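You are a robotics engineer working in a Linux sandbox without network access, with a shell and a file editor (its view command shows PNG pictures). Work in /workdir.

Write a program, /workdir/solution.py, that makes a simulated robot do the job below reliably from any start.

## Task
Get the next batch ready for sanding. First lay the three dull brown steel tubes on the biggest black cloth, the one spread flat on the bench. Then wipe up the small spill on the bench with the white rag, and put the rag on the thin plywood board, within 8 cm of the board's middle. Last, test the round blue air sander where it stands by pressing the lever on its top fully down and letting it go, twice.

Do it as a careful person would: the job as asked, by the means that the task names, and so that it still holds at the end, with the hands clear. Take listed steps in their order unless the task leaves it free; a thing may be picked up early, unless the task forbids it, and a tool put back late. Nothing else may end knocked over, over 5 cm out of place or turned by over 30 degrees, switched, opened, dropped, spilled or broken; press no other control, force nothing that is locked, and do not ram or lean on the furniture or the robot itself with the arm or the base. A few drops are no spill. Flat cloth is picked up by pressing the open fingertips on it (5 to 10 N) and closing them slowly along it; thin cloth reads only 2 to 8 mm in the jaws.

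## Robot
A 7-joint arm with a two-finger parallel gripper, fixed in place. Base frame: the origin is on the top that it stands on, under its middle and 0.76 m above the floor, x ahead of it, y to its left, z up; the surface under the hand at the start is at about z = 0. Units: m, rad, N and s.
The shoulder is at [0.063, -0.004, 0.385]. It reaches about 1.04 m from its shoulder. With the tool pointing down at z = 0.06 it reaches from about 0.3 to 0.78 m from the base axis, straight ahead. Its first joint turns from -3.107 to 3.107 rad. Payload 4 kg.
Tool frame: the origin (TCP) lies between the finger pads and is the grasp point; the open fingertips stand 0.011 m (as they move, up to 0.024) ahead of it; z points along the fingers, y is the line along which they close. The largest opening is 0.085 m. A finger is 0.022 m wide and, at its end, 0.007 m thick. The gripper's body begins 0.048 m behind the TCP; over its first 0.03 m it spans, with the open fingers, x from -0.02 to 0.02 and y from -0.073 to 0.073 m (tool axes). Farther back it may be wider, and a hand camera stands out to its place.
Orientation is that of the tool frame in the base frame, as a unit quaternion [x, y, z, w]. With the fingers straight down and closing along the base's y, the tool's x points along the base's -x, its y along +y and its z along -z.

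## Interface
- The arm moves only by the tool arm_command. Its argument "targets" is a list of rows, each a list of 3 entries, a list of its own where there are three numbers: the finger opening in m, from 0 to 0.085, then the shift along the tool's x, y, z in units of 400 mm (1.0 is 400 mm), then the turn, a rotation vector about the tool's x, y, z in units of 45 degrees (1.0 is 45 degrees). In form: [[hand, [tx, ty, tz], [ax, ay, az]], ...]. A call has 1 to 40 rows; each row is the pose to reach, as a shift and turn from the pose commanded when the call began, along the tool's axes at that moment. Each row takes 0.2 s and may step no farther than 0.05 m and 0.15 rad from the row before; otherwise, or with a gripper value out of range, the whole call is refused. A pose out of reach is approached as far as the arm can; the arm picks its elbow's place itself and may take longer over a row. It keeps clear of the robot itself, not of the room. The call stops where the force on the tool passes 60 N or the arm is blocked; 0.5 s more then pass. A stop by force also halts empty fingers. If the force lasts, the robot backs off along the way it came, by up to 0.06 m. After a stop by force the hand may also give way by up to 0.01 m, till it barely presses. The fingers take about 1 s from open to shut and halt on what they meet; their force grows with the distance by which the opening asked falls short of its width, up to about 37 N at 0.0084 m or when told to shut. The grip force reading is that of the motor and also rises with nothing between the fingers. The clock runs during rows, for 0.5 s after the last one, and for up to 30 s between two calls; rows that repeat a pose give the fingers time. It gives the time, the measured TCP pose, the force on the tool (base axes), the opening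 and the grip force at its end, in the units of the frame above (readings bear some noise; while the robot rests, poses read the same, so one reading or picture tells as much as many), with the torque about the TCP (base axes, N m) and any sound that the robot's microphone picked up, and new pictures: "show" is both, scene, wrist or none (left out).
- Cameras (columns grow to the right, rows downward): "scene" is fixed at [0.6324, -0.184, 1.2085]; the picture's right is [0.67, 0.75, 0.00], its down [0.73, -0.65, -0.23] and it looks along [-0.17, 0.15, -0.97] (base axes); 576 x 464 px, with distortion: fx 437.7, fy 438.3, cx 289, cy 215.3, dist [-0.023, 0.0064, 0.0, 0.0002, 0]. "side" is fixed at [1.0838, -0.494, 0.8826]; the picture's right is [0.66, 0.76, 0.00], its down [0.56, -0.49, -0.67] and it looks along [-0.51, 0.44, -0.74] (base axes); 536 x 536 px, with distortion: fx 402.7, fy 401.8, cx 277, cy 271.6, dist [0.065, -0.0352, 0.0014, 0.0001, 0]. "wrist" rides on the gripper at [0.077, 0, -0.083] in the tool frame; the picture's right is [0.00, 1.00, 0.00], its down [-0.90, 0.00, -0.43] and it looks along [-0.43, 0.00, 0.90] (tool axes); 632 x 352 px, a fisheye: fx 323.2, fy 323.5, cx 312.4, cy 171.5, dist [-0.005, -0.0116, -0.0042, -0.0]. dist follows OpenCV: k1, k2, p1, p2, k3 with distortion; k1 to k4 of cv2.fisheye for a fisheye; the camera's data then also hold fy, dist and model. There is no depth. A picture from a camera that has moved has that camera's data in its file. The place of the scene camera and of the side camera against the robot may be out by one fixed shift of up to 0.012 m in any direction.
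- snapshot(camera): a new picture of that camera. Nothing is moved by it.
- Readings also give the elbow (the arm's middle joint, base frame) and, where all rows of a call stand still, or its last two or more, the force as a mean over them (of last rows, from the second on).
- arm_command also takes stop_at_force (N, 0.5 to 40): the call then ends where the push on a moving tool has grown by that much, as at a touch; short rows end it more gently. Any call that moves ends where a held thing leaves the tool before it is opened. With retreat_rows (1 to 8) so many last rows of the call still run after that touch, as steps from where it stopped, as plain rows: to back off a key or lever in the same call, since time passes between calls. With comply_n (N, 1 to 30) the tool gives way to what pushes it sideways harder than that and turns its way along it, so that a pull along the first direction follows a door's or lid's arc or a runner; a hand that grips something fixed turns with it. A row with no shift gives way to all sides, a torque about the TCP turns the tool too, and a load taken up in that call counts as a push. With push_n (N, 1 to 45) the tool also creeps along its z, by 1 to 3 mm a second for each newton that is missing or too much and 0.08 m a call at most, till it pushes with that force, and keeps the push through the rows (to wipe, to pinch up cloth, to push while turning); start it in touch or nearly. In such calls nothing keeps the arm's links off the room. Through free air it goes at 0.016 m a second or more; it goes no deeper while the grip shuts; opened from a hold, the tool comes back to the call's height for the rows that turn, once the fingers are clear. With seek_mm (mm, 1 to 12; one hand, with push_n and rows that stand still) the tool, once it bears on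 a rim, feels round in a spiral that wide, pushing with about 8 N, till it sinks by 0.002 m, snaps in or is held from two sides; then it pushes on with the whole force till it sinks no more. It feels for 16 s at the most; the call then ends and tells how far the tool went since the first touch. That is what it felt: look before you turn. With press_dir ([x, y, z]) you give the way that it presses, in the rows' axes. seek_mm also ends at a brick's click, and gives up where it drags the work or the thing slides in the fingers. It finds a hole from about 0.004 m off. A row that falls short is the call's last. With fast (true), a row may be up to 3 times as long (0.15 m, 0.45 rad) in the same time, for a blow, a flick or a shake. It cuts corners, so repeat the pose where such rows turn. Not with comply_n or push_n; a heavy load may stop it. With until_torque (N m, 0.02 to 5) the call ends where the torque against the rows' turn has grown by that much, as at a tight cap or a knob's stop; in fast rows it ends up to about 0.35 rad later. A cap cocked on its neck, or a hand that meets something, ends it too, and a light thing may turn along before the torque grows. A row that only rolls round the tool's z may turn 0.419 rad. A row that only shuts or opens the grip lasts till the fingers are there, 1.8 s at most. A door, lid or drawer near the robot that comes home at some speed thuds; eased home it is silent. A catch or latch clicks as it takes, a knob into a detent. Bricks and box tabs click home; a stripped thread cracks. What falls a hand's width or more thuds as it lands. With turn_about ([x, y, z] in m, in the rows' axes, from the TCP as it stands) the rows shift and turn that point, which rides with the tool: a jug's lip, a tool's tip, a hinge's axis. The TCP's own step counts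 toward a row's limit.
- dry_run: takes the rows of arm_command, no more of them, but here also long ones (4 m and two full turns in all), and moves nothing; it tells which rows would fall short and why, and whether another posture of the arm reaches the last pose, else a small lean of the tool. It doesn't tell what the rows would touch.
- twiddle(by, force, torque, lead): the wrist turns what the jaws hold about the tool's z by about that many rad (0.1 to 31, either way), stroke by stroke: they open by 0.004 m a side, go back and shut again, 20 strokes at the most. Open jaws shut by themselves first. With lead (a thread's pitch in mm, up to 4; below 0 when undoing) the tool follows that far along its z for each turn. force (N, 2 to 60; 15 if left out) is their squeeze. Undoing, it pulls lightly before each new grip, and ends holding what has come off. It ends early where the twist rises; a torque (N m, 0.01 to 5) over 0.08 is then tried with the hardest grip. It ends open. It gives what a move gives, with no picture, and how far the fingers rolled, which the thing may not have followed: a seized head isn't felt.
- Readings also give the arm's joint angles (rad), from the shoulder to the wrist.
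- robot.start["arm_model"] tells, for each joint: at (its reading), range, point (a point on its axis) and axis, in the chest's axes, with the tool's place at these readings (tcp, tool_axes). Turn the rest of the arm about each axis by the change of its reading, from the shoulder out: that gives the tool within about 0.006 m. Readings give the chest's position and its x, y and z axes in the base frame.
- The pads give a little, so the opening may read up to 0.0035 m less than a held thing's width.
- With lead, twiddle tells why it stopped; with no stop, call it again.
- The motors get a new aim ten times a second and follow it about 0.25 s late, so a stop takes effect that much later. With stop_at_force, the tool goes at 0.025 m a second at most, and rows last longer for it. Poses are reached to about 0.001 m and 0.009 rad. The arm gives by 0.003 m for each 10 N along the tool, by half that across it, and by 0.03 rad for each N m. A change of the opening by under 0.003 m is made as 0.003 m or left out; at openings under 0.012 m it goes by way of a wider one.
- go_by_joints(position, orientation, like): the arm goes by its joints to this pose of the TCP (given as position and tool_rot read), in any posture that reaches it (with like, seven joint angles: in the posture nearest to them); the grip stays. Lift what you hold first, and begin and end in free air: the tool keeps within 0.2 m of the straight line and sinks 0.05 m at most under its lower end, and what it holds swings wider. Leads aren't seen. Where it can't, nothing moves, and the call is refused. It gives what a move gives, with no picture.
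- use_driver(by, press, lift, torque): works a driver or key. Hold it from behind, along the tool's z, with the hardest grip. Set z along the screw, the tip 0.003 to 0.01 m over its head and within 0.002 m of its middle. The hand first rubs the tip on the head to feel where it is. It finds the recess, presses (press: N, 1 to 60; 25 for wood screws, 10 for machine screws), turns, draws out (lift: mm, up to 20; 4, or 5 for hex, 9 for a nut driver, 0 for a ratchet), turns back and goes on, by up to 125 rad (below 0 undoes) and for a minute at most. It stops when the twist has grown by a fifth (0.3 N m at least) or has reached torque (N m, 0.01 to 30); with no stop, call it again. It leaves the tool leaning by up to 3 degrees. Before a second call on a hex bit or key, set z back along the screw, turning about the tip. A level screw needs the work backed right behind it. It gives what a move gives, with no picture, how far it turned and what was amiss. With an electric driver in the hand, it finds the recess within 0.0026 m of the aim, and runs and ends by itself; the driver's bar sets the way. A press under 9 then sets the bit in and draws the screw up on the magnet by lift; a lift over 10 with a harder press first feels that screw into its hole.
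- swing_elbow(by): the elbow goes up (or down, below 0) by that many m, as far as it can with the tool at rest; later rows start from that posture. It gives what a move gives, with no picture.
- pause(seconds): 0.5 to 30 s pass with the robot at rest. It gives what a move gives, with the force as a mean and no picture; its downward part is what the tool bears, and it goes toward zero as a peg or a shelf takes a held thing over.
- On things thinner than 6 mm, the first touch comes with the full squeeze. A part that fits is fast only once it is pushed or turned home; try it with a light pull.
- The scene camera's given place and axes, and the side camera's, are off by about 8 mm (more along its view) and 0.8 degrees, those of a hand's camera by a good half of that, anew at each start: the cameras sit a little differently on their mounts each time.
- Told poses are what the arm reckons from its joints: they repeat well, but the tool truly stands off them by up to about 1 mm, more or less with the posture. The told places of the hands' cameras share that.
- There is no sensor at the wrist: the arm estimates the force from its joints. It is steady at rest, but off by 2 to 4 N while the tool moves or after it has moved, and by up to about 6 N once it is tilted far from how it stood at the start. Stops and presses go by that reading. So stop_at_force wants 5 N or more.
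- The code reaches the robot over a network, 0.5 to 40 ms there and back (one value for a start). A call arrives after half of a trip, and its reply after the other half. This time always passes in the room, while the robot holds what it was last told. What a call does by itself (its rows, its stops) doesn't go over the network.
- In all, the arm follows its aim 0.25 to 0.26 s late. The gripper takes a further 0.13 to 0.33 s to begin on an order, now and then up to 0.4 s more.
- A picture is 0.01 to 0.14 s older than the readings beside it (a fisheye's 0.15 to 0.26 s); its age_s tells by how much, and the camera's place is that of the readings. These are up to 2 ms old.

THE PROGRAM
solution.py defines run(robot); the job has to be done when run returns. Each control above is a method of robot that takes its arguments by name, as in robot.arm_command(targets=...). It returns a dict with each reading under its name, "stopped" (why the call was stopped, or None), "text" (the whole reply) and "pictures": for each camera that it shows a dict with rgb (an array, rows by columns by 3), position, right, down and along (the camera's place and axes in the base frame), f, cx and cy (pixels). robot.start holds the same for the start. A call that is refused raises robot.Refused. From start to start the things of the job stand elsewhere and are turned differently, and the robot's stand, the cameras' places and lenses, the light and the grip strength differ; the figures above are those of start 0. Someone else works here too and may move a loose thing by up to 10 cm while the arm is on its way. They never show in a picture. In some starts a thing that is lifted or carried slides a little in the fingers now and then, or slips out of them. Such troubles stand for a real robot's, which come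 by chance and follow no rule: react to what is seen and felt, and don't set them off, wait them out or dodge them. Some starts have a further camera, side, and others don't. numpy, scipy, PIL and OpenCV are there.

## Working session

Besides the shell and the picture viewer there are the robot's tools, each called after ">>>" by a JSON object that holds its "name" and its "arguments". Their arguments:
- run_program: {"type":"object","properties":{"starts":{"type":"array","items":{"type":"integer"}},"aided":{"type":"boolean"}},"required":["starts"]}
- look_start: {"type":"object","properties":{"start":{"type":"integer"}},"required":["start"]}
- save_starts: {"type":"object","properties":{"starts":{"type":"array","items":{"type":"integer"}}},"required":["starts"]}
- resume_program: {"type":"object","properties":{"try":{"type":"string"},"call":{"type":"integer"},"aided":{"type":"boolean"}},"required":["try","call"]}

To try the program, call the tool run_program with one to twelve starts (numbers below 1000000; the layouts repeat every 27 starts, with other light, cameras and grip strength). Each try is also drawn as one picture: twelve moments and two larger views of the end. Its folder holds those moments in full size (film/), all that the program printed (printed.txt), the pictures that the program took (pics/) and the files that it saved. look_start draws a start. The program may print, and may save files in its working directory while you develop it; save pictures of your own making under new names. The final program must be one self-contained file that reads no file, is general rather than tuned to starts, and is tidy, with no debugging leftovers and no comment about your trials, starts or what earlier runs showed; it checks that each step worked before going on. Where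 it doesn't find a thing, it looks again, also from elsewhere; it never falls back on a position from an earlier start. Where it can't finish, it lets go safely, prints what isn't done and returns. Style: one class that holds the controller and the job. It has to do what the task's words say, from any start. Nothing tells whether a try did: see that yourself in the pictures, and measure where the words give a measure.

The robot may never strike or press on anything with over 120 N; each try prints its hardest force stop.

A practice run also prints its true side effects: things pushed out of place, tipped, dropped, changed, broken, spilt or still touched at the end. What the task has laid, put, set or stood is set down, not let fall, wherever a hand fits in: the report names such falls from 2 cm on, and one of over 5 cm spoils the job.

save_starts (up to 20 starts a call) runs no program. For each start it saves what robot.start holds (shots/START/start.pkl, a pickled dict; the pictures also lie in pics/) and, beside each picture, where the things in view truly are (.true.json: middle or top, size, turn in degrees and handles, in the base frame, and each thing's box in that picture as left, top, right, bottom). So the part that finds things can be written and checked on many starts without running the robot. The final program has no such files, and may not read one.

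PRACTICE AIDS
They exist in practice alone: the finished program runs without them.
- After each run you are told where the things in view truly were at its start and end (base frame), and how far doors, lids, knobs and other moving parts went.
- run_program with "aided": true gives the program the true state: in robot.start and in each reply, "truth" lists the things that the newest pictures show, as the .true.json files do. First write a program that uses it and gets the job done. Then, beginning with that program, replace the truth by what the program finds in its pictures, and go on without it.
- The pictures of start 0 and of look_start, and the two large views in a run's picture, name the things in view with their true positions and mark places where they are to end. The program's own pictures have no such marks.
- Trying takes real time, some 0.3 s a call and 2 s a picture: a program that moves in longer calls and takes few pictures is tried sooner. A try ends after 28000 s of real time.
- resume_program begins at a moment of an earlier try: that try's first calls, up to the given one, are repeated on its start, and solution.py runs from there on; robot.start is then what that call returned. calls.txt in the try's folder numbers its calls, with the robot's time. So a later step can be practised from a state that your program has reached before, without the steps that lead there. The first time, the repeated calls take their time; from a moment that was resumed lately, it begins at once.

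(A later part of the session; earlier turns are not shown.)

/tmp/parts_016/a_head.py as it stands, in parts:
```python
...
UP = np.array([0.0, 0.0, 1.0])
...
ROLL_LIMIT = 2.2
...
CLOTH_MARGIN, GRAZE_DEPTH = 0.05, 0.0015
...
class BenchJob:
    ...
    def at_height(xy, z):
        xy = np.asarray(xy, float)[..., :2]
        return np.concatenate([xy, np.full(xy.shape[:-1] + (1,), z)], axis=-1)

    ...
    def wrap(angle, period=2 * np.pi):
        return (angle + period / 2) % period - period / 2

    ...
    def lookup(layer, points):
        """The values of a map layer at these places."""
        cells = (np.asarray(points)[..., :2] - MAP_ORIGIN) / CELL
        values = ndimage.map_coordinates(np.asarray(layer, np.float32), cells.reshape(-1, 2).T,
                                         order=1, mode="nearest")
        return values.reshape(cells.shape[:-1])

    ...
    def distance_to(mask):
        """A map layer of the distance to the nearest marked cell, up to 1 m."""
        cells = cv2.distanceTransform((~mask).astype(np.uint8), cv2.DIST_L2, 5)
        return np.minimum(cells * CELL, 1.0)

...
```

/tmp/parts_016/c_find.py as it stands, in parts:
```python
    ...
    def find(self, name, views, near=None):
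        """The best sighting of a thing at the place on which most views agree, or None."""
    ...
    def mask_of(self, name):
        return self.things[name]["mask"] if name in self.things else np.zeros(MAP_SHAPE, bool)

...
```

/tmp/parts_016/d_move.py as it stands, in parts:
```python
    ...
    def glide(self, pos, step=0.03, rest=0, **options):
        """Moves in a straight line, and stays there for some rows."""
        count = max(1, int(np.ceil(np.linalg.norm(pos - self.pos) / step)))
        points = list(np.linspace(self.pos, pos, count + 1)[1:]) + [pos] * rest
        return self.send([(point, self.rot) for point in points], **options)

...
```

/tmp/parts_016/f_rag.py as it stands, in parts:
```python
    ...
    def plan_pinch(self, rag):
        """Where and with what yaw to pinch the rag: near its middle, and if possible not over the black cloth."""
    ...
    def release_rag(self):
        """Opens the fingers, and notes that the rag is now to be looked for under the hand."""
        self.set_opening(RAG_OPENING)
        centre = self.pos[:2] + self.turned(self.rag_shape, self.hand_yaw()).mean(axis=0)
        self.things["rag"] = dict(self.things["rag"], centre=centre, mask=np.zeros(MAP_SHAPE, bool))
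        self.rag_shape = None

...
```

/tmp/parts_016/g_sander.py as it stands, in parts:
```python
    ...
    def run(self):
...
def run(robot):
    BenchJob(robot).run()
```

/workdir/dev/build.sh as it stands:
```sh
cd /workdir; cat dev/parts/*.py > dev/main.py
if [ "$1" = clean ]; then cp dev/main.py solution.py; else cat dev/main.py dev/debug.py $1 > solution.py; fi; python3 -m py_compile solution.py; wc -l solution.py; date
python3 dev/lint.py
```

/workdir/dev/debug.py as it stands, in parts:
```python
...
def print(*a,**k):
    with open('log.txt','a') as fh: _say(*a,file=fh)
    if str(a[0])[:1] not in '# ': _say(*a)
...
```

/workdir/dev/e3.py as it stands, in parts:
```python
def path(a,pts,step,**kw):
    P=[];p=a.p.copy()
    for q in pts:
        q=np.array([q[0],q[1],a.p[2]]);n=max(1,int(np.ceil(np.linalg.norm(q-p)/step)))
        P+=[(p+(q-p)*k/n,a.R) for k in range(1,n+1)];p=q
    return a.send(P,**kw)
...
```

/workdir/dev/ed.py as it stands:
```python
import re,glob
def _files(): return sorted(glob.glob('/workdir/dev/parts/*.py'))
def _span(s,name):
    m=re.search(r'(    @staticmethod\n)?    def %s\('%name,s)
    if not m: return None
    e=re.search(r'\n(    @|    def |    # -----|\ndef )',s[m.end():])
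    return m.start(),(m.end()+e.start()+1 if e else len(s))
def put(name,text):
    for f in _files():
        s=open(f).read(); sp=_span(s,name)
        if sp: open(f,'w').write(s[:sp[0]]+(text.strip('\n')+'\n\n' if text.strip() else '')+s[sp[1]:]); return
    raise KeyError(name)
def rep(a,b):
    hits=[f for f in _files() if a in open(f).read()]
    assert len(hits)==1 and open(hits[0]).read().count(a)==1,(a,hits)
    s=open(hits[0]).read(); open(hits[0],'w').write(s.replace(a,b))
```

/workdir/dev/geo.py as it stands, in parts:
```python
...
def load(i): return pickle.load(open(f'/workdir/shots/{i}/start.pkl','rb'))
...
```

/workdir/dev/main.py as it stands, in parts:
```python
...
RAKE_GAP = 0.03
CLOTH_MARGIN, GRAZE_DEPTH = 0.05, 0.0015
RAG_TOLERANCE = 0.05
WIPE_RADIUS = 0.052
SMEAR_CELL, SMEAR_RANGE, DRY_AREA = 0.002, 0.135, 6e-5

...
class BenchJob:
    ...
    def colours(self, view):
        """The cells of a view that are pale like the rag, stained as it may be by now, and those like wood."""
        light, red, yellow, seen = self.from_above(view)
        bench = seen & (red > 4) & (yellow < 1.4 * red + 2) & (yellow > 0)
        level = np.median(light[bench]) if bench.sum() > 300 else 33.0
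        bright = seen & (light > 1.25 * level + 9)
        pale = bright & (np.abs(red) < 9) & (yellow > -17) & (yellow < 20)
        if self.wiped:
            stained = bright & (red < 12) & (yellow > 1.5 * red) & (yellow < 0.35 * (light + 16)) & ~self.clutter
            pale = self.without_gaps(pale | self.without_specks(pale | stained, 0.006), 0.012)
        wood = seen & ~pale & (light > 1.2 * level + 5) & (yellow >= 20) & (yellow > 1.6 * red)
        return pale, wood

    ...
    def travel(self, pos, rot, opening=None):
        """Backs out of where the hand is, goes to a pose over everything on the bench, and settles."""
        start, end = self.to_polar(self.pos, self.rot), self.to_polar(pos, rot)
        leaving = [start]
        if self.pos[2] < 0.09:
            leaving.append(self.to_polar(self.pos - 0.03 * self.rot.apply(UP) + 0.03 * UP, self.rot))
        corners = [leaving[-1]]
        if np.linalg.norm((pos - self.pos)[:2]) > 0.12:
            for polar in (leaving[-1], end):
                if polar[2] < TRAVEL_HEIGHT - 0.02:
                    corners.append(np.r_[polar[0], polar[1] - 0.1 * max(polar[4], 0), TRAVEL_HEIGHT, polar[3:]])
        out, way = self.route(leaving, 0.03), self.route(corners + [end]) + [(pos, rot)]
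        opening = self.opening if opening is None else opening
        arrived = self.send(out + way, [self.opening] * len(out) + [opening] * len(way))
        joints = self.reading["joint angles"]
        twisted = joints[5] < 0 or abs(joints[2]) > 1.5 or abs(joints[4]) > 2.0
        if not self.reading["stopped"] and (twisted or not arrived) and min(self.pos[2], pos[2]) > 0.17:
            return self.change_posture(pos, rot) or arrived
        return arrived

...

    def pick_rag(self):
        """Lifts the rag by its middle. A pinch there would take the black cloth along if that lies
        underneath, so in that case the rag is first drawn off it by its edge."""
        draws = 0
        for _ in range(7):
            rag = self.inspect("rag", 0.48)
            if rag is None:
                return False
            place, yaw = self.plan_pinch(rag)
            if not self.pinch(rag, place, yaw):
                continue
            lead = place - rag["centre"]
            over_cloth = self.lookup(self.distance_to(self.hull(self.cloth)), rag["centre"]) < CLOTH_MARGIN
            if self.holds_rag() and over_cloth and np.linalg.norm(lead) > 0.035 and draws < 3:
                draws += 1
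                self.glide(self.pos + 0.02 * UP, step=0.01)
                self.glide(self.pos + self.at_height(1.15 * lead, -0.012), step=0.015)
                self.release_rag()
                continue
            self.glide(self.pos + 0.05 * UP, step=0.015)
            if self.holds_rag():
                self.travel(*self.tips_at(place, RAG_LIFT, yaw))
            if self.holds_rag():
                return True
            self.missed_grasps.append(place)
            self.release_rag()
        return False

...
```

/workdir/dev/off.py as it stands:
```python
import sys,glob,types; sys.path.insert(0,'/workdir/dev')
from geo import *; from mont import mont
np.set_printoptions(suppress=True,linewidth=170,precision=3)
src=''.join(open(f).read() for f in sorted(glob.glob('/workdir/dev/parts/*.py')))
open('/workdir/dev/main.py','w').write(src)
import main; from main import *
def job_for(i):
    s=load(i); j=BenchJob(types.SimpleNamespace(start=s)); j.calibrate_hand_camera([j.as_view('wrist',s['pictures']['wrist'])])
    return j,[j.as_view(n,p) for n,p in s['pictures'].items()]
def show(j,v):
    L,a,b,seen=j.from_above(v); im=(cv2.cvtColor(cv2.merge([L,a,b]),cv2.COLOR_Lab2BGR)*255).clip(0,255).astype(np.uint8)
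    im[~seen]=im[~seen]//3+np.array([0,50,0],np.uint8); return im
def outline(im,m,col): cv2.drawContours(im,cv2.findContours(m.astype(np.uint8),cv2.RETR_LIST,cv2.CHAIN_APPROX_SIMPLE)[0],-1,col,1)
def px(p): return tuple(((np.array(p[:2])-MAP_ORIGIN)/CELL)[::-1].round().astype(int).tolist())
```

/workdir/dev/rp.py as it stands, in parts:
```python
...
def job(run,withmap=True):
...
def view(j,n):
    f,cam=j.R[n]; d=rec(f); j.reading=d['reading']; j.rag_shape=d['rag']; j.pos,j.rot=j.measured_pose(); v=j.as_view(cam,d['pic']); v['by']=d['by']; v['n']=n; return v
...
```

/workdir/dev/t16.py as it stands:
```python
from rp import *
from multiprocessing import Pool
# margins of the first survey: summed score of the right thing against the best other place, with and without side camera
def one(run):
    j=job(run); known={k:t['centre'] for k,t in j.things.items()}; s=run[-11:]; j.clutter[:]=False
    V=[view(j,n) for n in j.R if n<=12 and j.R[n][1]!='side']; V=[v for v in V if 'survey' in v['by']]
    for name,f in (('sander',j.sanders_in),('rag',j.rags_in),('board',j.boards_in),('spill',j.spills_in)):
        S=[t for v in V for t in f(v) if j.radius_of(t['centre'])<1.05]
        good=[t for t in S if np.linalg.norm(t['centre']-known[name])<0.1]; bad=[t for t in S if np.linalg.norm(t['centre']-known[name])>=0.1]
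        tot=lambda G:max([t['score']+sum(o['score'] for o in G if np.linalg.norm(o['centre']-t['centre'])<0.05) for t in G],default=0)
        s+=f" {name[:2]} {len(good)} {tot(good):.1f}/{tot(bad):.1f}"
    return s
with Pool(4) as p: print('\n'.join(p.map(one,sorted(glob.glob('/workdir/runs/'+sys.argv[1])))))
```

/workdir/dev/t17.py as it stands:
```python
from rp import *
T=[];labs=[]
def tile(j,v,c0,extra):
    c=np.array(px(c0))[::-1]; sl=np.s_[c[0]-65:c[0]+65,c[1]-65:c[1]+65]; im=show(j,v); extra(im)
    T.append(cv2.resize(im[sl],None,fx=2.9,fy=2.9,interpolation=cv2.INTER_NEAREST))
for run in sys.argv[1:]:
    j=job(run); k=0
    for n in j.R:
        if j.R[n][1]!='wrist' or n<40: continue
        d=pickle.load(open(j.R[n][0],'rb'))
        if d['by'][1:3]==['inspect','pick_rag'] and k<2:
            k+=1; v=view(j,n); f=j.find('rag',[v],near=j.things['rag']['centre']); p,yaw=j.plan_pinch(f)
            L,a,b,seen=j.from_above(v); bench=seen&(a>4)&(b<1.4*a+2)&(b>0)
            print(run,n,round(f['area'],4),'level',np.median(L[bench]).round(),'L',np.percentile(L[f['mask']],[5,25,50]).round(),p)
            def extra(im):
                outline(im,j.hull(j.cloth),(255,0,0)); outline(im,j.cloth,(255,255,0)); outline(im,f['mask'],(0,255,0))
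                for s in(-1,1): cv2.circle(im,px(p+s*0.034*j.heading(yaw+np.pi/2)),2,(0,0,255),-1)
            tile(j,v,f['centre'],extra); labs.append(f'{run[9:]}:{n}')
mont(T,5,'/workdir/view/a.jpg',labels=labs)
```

```bash
cd /workdir/dev; cat > /tmp/e.py <<'E'
import sys; sys.path.insert(0,'/workdir/dev')
from ed import *
rep("""        leaving = [start]
""","""        if abs(start[5]) > ROLL_LIMIT:
            last_joint = self.reading["joint angles"][6]
            start[5] = last_joint + self.wrap(start[5] - last_joint)
        leaving = [start]
""")
rep("bright = seen & (light > 1.25 * level + 9)","bright = seen & (light > 1.25 * level + 9 + 1.2 * np.clip(red - 3, 0, 6))")
rep("CLOTH_MARGIN, GRAZE_DEPTH = 0.05, 0.0015","CLOTH_MARGIN, GRAZE_DEPTH = 0.065, 0.0015")
rep("self.at_height(1.15 * lead, -0.012)","self.at_height(lead, -0.012)")
rep("0.002, 0.135, 6e-5","0.002, 0.135, 2e-5")
rep("RAG_TOLERANCE = 0.05","RAG_TOLERANCE = 0.045")
E
python3 t16.py '016_*' > /tmp/before.txt; python3 /tmp/e.py && bash build.sh; python3 t16.py '016_*' > /tmp/after.txt; diff /tmp/before.txt /tmp/after.txt; python3 t14.py; cp ../view/a.jpg ../view/b.jpg; python3 t17.py $(cd ../runs; ls -d 016_*)
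```

```text
1470 solution.py
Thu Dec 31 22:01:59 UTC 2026
UNDEFINED run {'refusal'}

2c2
< start277823 sa 4 4.9/0.0 ra 5 3.9/0.0 bo 5 6.3/0.0 sp 3 4.5/0.0
---
> start277823 sa 4 4.9/0.0 ra 5 3.8/0.0 bo 5 6.3/0.0 sp 3 4.5/0.0
016_start200604 60 0.0426 level 31.0 L [63. 77. 85.] [ 0.52 -0.24]
016_start200604 70 0.0397 level 29.0 L [59. 72. 79.] [ 0.536 -0.24 ]
016_start277823 60 0.0426 level 36.0 L [70. 84. 92.] [0.392 0.12 ]
016_start277823 70 0.0403 level 34.0 L [64. 78. 84.] [0.392 0.104]
016_start436588 60 0.0421 level 30.0 L [61. 73. 80.] [0.352 0.048]
016_start436588 70 0.04 level 30.0 L [61. 74. 81.] [0.352 0.04 ]
016_start440955 74 0.0423 level 25.0 L [54. 66. 72.] [0.4   0.112]
016_start440955 84 0.0396 level 25.0 L [51. 63. 69.] [0.408 0.096]
016_start452263 74 0.0424 level 30.0 L [61. 75. 82.] [0.368 0.056]
016_start452263 84 0.0407 level 31.0 L [63. 78. 86.] [0.36  0.048]
016_start51586 74 0.0421 level 35.0 L [70. 84. 91.] [0.424 0.056]
016_start51586 84 0.0375 level 36.0 L [68. 81. 88.] [0.384 0.056]
016_start634676 60 0.0417 level 35.0 L [67. 80. 87.] [0.336 0.056]
016_start634676 70 0.0402 level 33.0 L [65. 79. 86.] [0.352 0.048]
016_start658148 87 0.0419 level 36.0 L [69. 82. 90.] [0.328 0.056]
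016_start658148 97 0.0405 level 32.0 L [64. 77. 84.] [0.336 0.048]
016_start824192 60 0.0422 level 37.0 L [69. 83. 91.] [0.392 0.112]
016_start824192 70 0.0404 level 30.0 L [58. 70. 77.] [0.4   0.104]
016_start830274 60 0.042 level 24.0 L [51. 63. 70.] [0.344 0.056]
016_start830274 70 0.0407 level 25.0 L [54. 67. 73.] [0.32  0.056]
016_start92035 60 0.0425 level 30.0 L [63. 76. 83.] [ 0.528 -0.248]
016_start92035 70 0.0402 level 31.0 L [62. 76. 84.] [ 0.536 -0.232]
016_start938157 60 0.0421 level 33.0 L [63. 75. 82.] [0.336 0.056]
016_start938157 70 0.0396 level 31.0 L [60. 72. 79.] [0.352 0.04 ]
```

View /workdir/view/a.jpg

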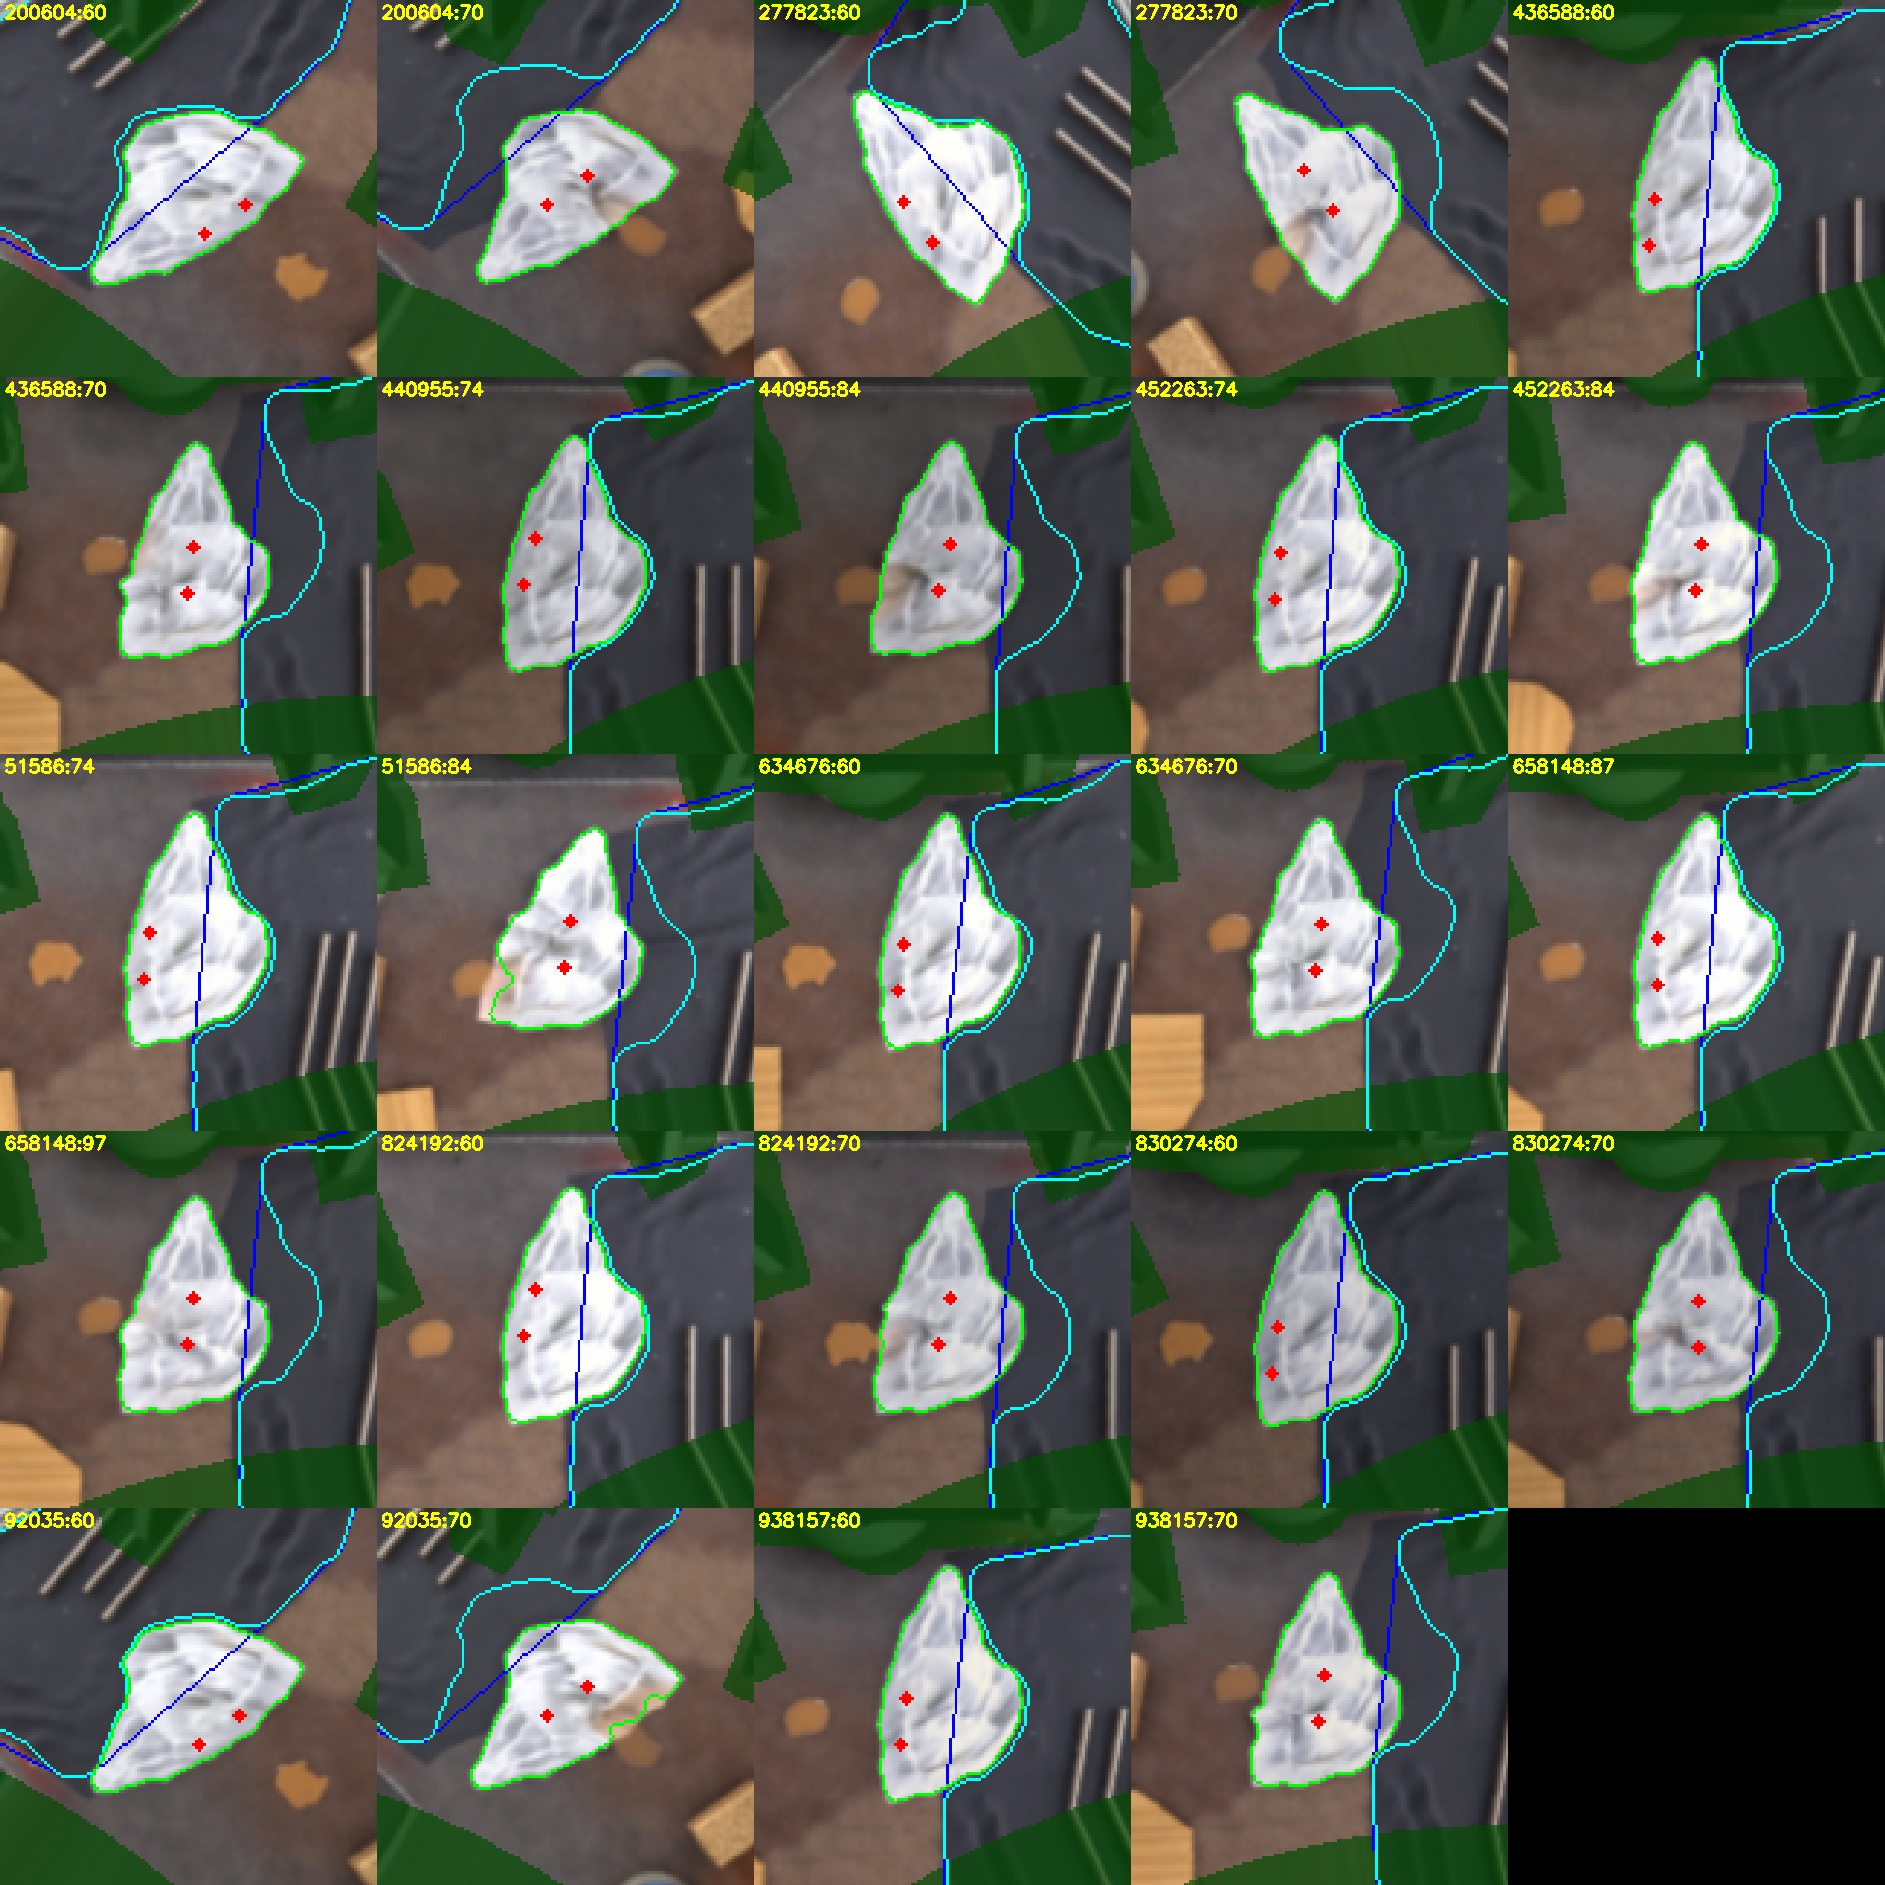

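View /workdir/view/b.jpg

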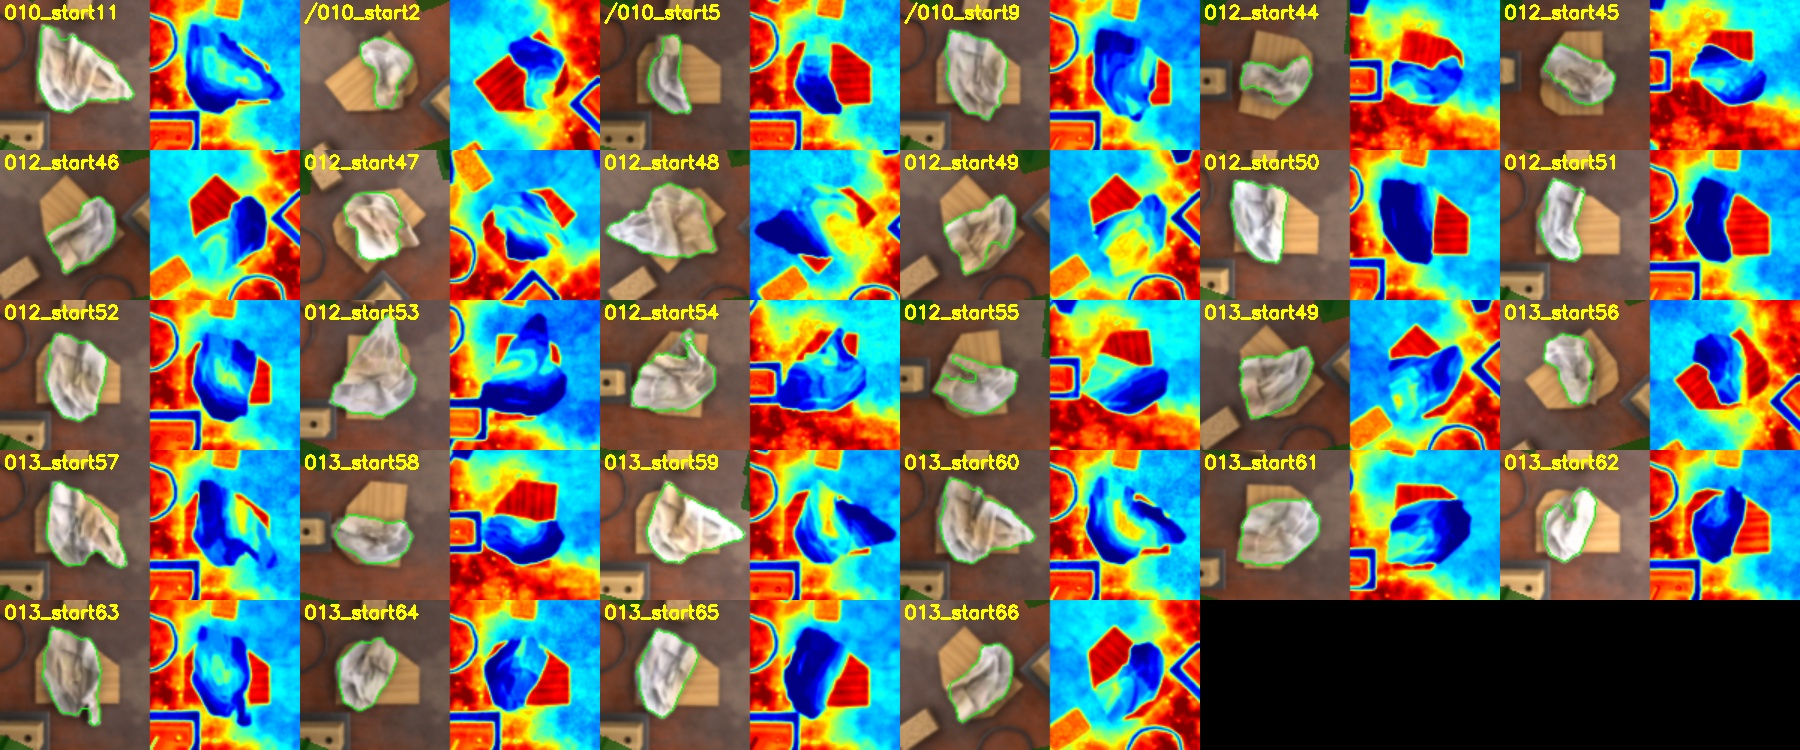

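```bash
cd /workdir/dev; cat > t19.py <<'E'
from rp import *
import re
from multiprocessing import Pool
def one(run):
    j=job(run); F=[]
    old=[np.array(eval(m)) for m in re.findall(r'plan_pinch  \[(\[[^\]]*\])',open(run+'/log.txt').read())]
    hull=j.hull(j.cloth); sd=j.distance_to(hull)-j.distance_to(~hull)
    for n in j.R:
        if j.R[n][1]!='wrist' or n<40: continue
        d=pickle.load(open(j.R[n][0],'rb'))
        if d['by'][1:3]==['inspect','pick_rag'] and len(F)<2:
            f=j.find('rag',[view(j,n)],near=j.things['rag']['centre']); F.append((f,j.plan_pinch(f)[0]))
    (f,p),(g,q)=F; N=np.linalg.norm
    room=lambda r:j.distance_to(j.mask_of('spill'))[r['mask']].min()
    return f"{run[-11:]:12s} room {room(f):.3f}->{room(g):.3f} old draw {1.15*N(old[0]-f['centre']):.3f} moved {N(g['centre']-f['centre']):.3f} off {j.lookup(sd,f['centre']):.3f}->{j.lookup(sd,g['centre']):.3f} new lead {N(p-f['centre']):.3f} second {N(q-g['centre']):.3f} (old {N(old[1]-g['centre']):.3f})"
with Pool(4) as p: print('\n'.join(p.map(one,sorted(glob.glob('/workdir/runs/01[36]_*')))))
E
python3 t19.py
```

```text
013_start49  room 0.067->0.008 old draw 0.064 moved 0.074 off 0.010->0.084 new lead 0.061 second 0.004 (old 0.004)
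013_start56  room 0.062->0.000 old draw 0.058 moved 0.063 off 0.018->0.080 new lead 0.057 second 0.005 (old 0.003)
013_start57  room 0.068->0.000 old draw 0.075 moved 0.084 off 0.015->0.085 new lead 0.059 second 0.001 (old 0.001)
013_start58  room 0.068->0.013 old draw 0.068 moved 0.075 off 0.018->0.076 new lead 0.060 second 0.007 (old 0.007)
013_start59  room 0.068->0.000 old draw 0.066 moved 0.072 off 0.013->0.084 new lead 0.057 second 0.002 (old 0.002)
013_start60  room 0.064->0.009 old draw 0.067 moved 0.074 off 0.022->0.078 new lead 0.060 second 0.004 (old 0.008)
013_start61  room 0.068->0.013 old draw 0.067 moved 0.077 off 0.019->0.077 new lead 0.060 second 0.004 (old 0.004)
013_start62  room 0.061->0.000 old draw 0.060 moved 0.069 off 0.018->0.086 new lead 0.064 second 0.003 (old 0.003)
013_start63  room 0.064->0.006 old draw 0.071 moved 0.079 off 0.014->0.079 new lead 0.073 second 0.001 (old 0.001)
013_start64  room 0.068->0.000 old draw 0.056 moved 0.067 off 0.015->0.082 new lead 0.058 second 0.003 (old 0.003)
013_start65  room 0.060->0.004 old draw 0.067 moved 0.077 off 0.017->0.078 new lead 0.065 second 0.008 (old 0.005)
013_start66  room 0.070->0.006 old draw 0.067 moved 0.074 off 0.008->0.078 new lead 0.058 second 0.003 (old 0.003)
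start200604  room 0.065->0.000 old draw 0.063 moved 0.071 off 0.015->0.085 new lead 0.061 second 0.002 (old 0.002)
start277823  room 0.065->0.004 old draw 0.059 moved 0.065 off 0.014->0.078 new lead 0.057 second 0.005 (old 0.003)
start436588  room 0.065->0.006 old draw 0.073 moved 0.083 off 0.012->0.079 new lead 0.078 second 0.003 (old 0.003)
start440955  room 0.064->0.000 old draw 0.062 moved 0.070 off 0.014->0.084 new lead 0.054 second 0.002 (old 0.002)
start452263  room 0.074->0.004 old draw 0.059 moved 0.068 off 0.013->0.081 new lead 0.060 second 0.001 (old 0.001)
_start51586  room 0.064->0.009 old draw 0.053 moved 0.062 off 0.016->0.078 new lead 0.062 second 0.002 (old 0.002)
start634676  room 0.072->0.012 old draw 0.069 moved 0.077 off 0.018->0.078 new lead 0.067 second 0.005 (old 0.005)
start658148  room 0.060->0.000 old draw 0.063 moved 0.073 off 0.015->0.078 new lead 0.062 second 0.002 (old 0.006)
start824192  room 0.068->0.008 old draw 0.051 moved 0.059 off 0.020->0.078 new lead 0.053 second 0.003 (old 0.003)
start830274  room 0.068->0.008 old draw 0.054 moved 0.062 off 0.021->0.080 new lead 0.073 second 0.005 (old 0.005)
_start92035  room 0.067->0.008 old draw 0.066 moved 0.073 off 0.013->0.082 new lead 0.058 second 0.004 (old 0.065)
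start938157  room 0.065->0.008 old draw 0.075 moved 0.085 off 0.016->0.080 new lead 0.065 second 0.002 (old 0.002)
```

```bash
cd /workdir/dev; cat > /tmp/e.py <<'E'
import sys; sys.path.insert(0,'/workdir/dev')
from ed import *
rep("""                self.glide(self.pos + 0.02 * UP, step=0.01)
                self.glide(self.pos + self.at_height(lead, -0.012), step=0.015)
                self.release_rag()
""","""                self.draw_rag(rag, lead)
""")
rep('''    def pick_rag(self):
''','''    def draw_rag(self, rag, lead):
        """Draws the rag along the bench by its pinched edge, stopping short of the spill, and lets it go."""
        room = self.distance_to(self.mask_of("spill"))[rag["mask"]].min() - 0.016
        share = np.clip(room / np.linalg.norm(lead), 0.7, 1.15)
        self.glide(self.pos + 0.02 * UP, step=0.01)
        self.glide(self.pos + self.at_height(share * lead, -0.012), step=0.015)
        self.release_rag()

    def pick_rag(self):
''')
E
python3 /tmp/e.py && bash build.sh; python3 -c "
import random; r=random.SystemRandom(); used={n%27 for n in (452263, 634676, 938157, 51586, 824192, 440955, 92035, 277823, 200604, 658148, 830274, 436588)}
L=[l for l in range(27) if l not in used]; r.shuffle(L); print(sorted(used),L); print([27*r.randrange(10,37000)+l for l in L[:12]])"
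```

```text
1476 solution.py
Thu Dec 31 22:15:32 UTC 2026
UNDEFINED run {'refusal'}

[13, 14, 15, 16, 17, 18, 19, 20, 21, 23, 24, 25] [0, 3, 10, 26, 6, 7, 4, 1, 22, 11, 2, 12, 5, 8, 9]
[203742, 318603, 125992, 134756, 243735, 289798, 610879, 235306, 760882, 206291, 670682, 547761]
```

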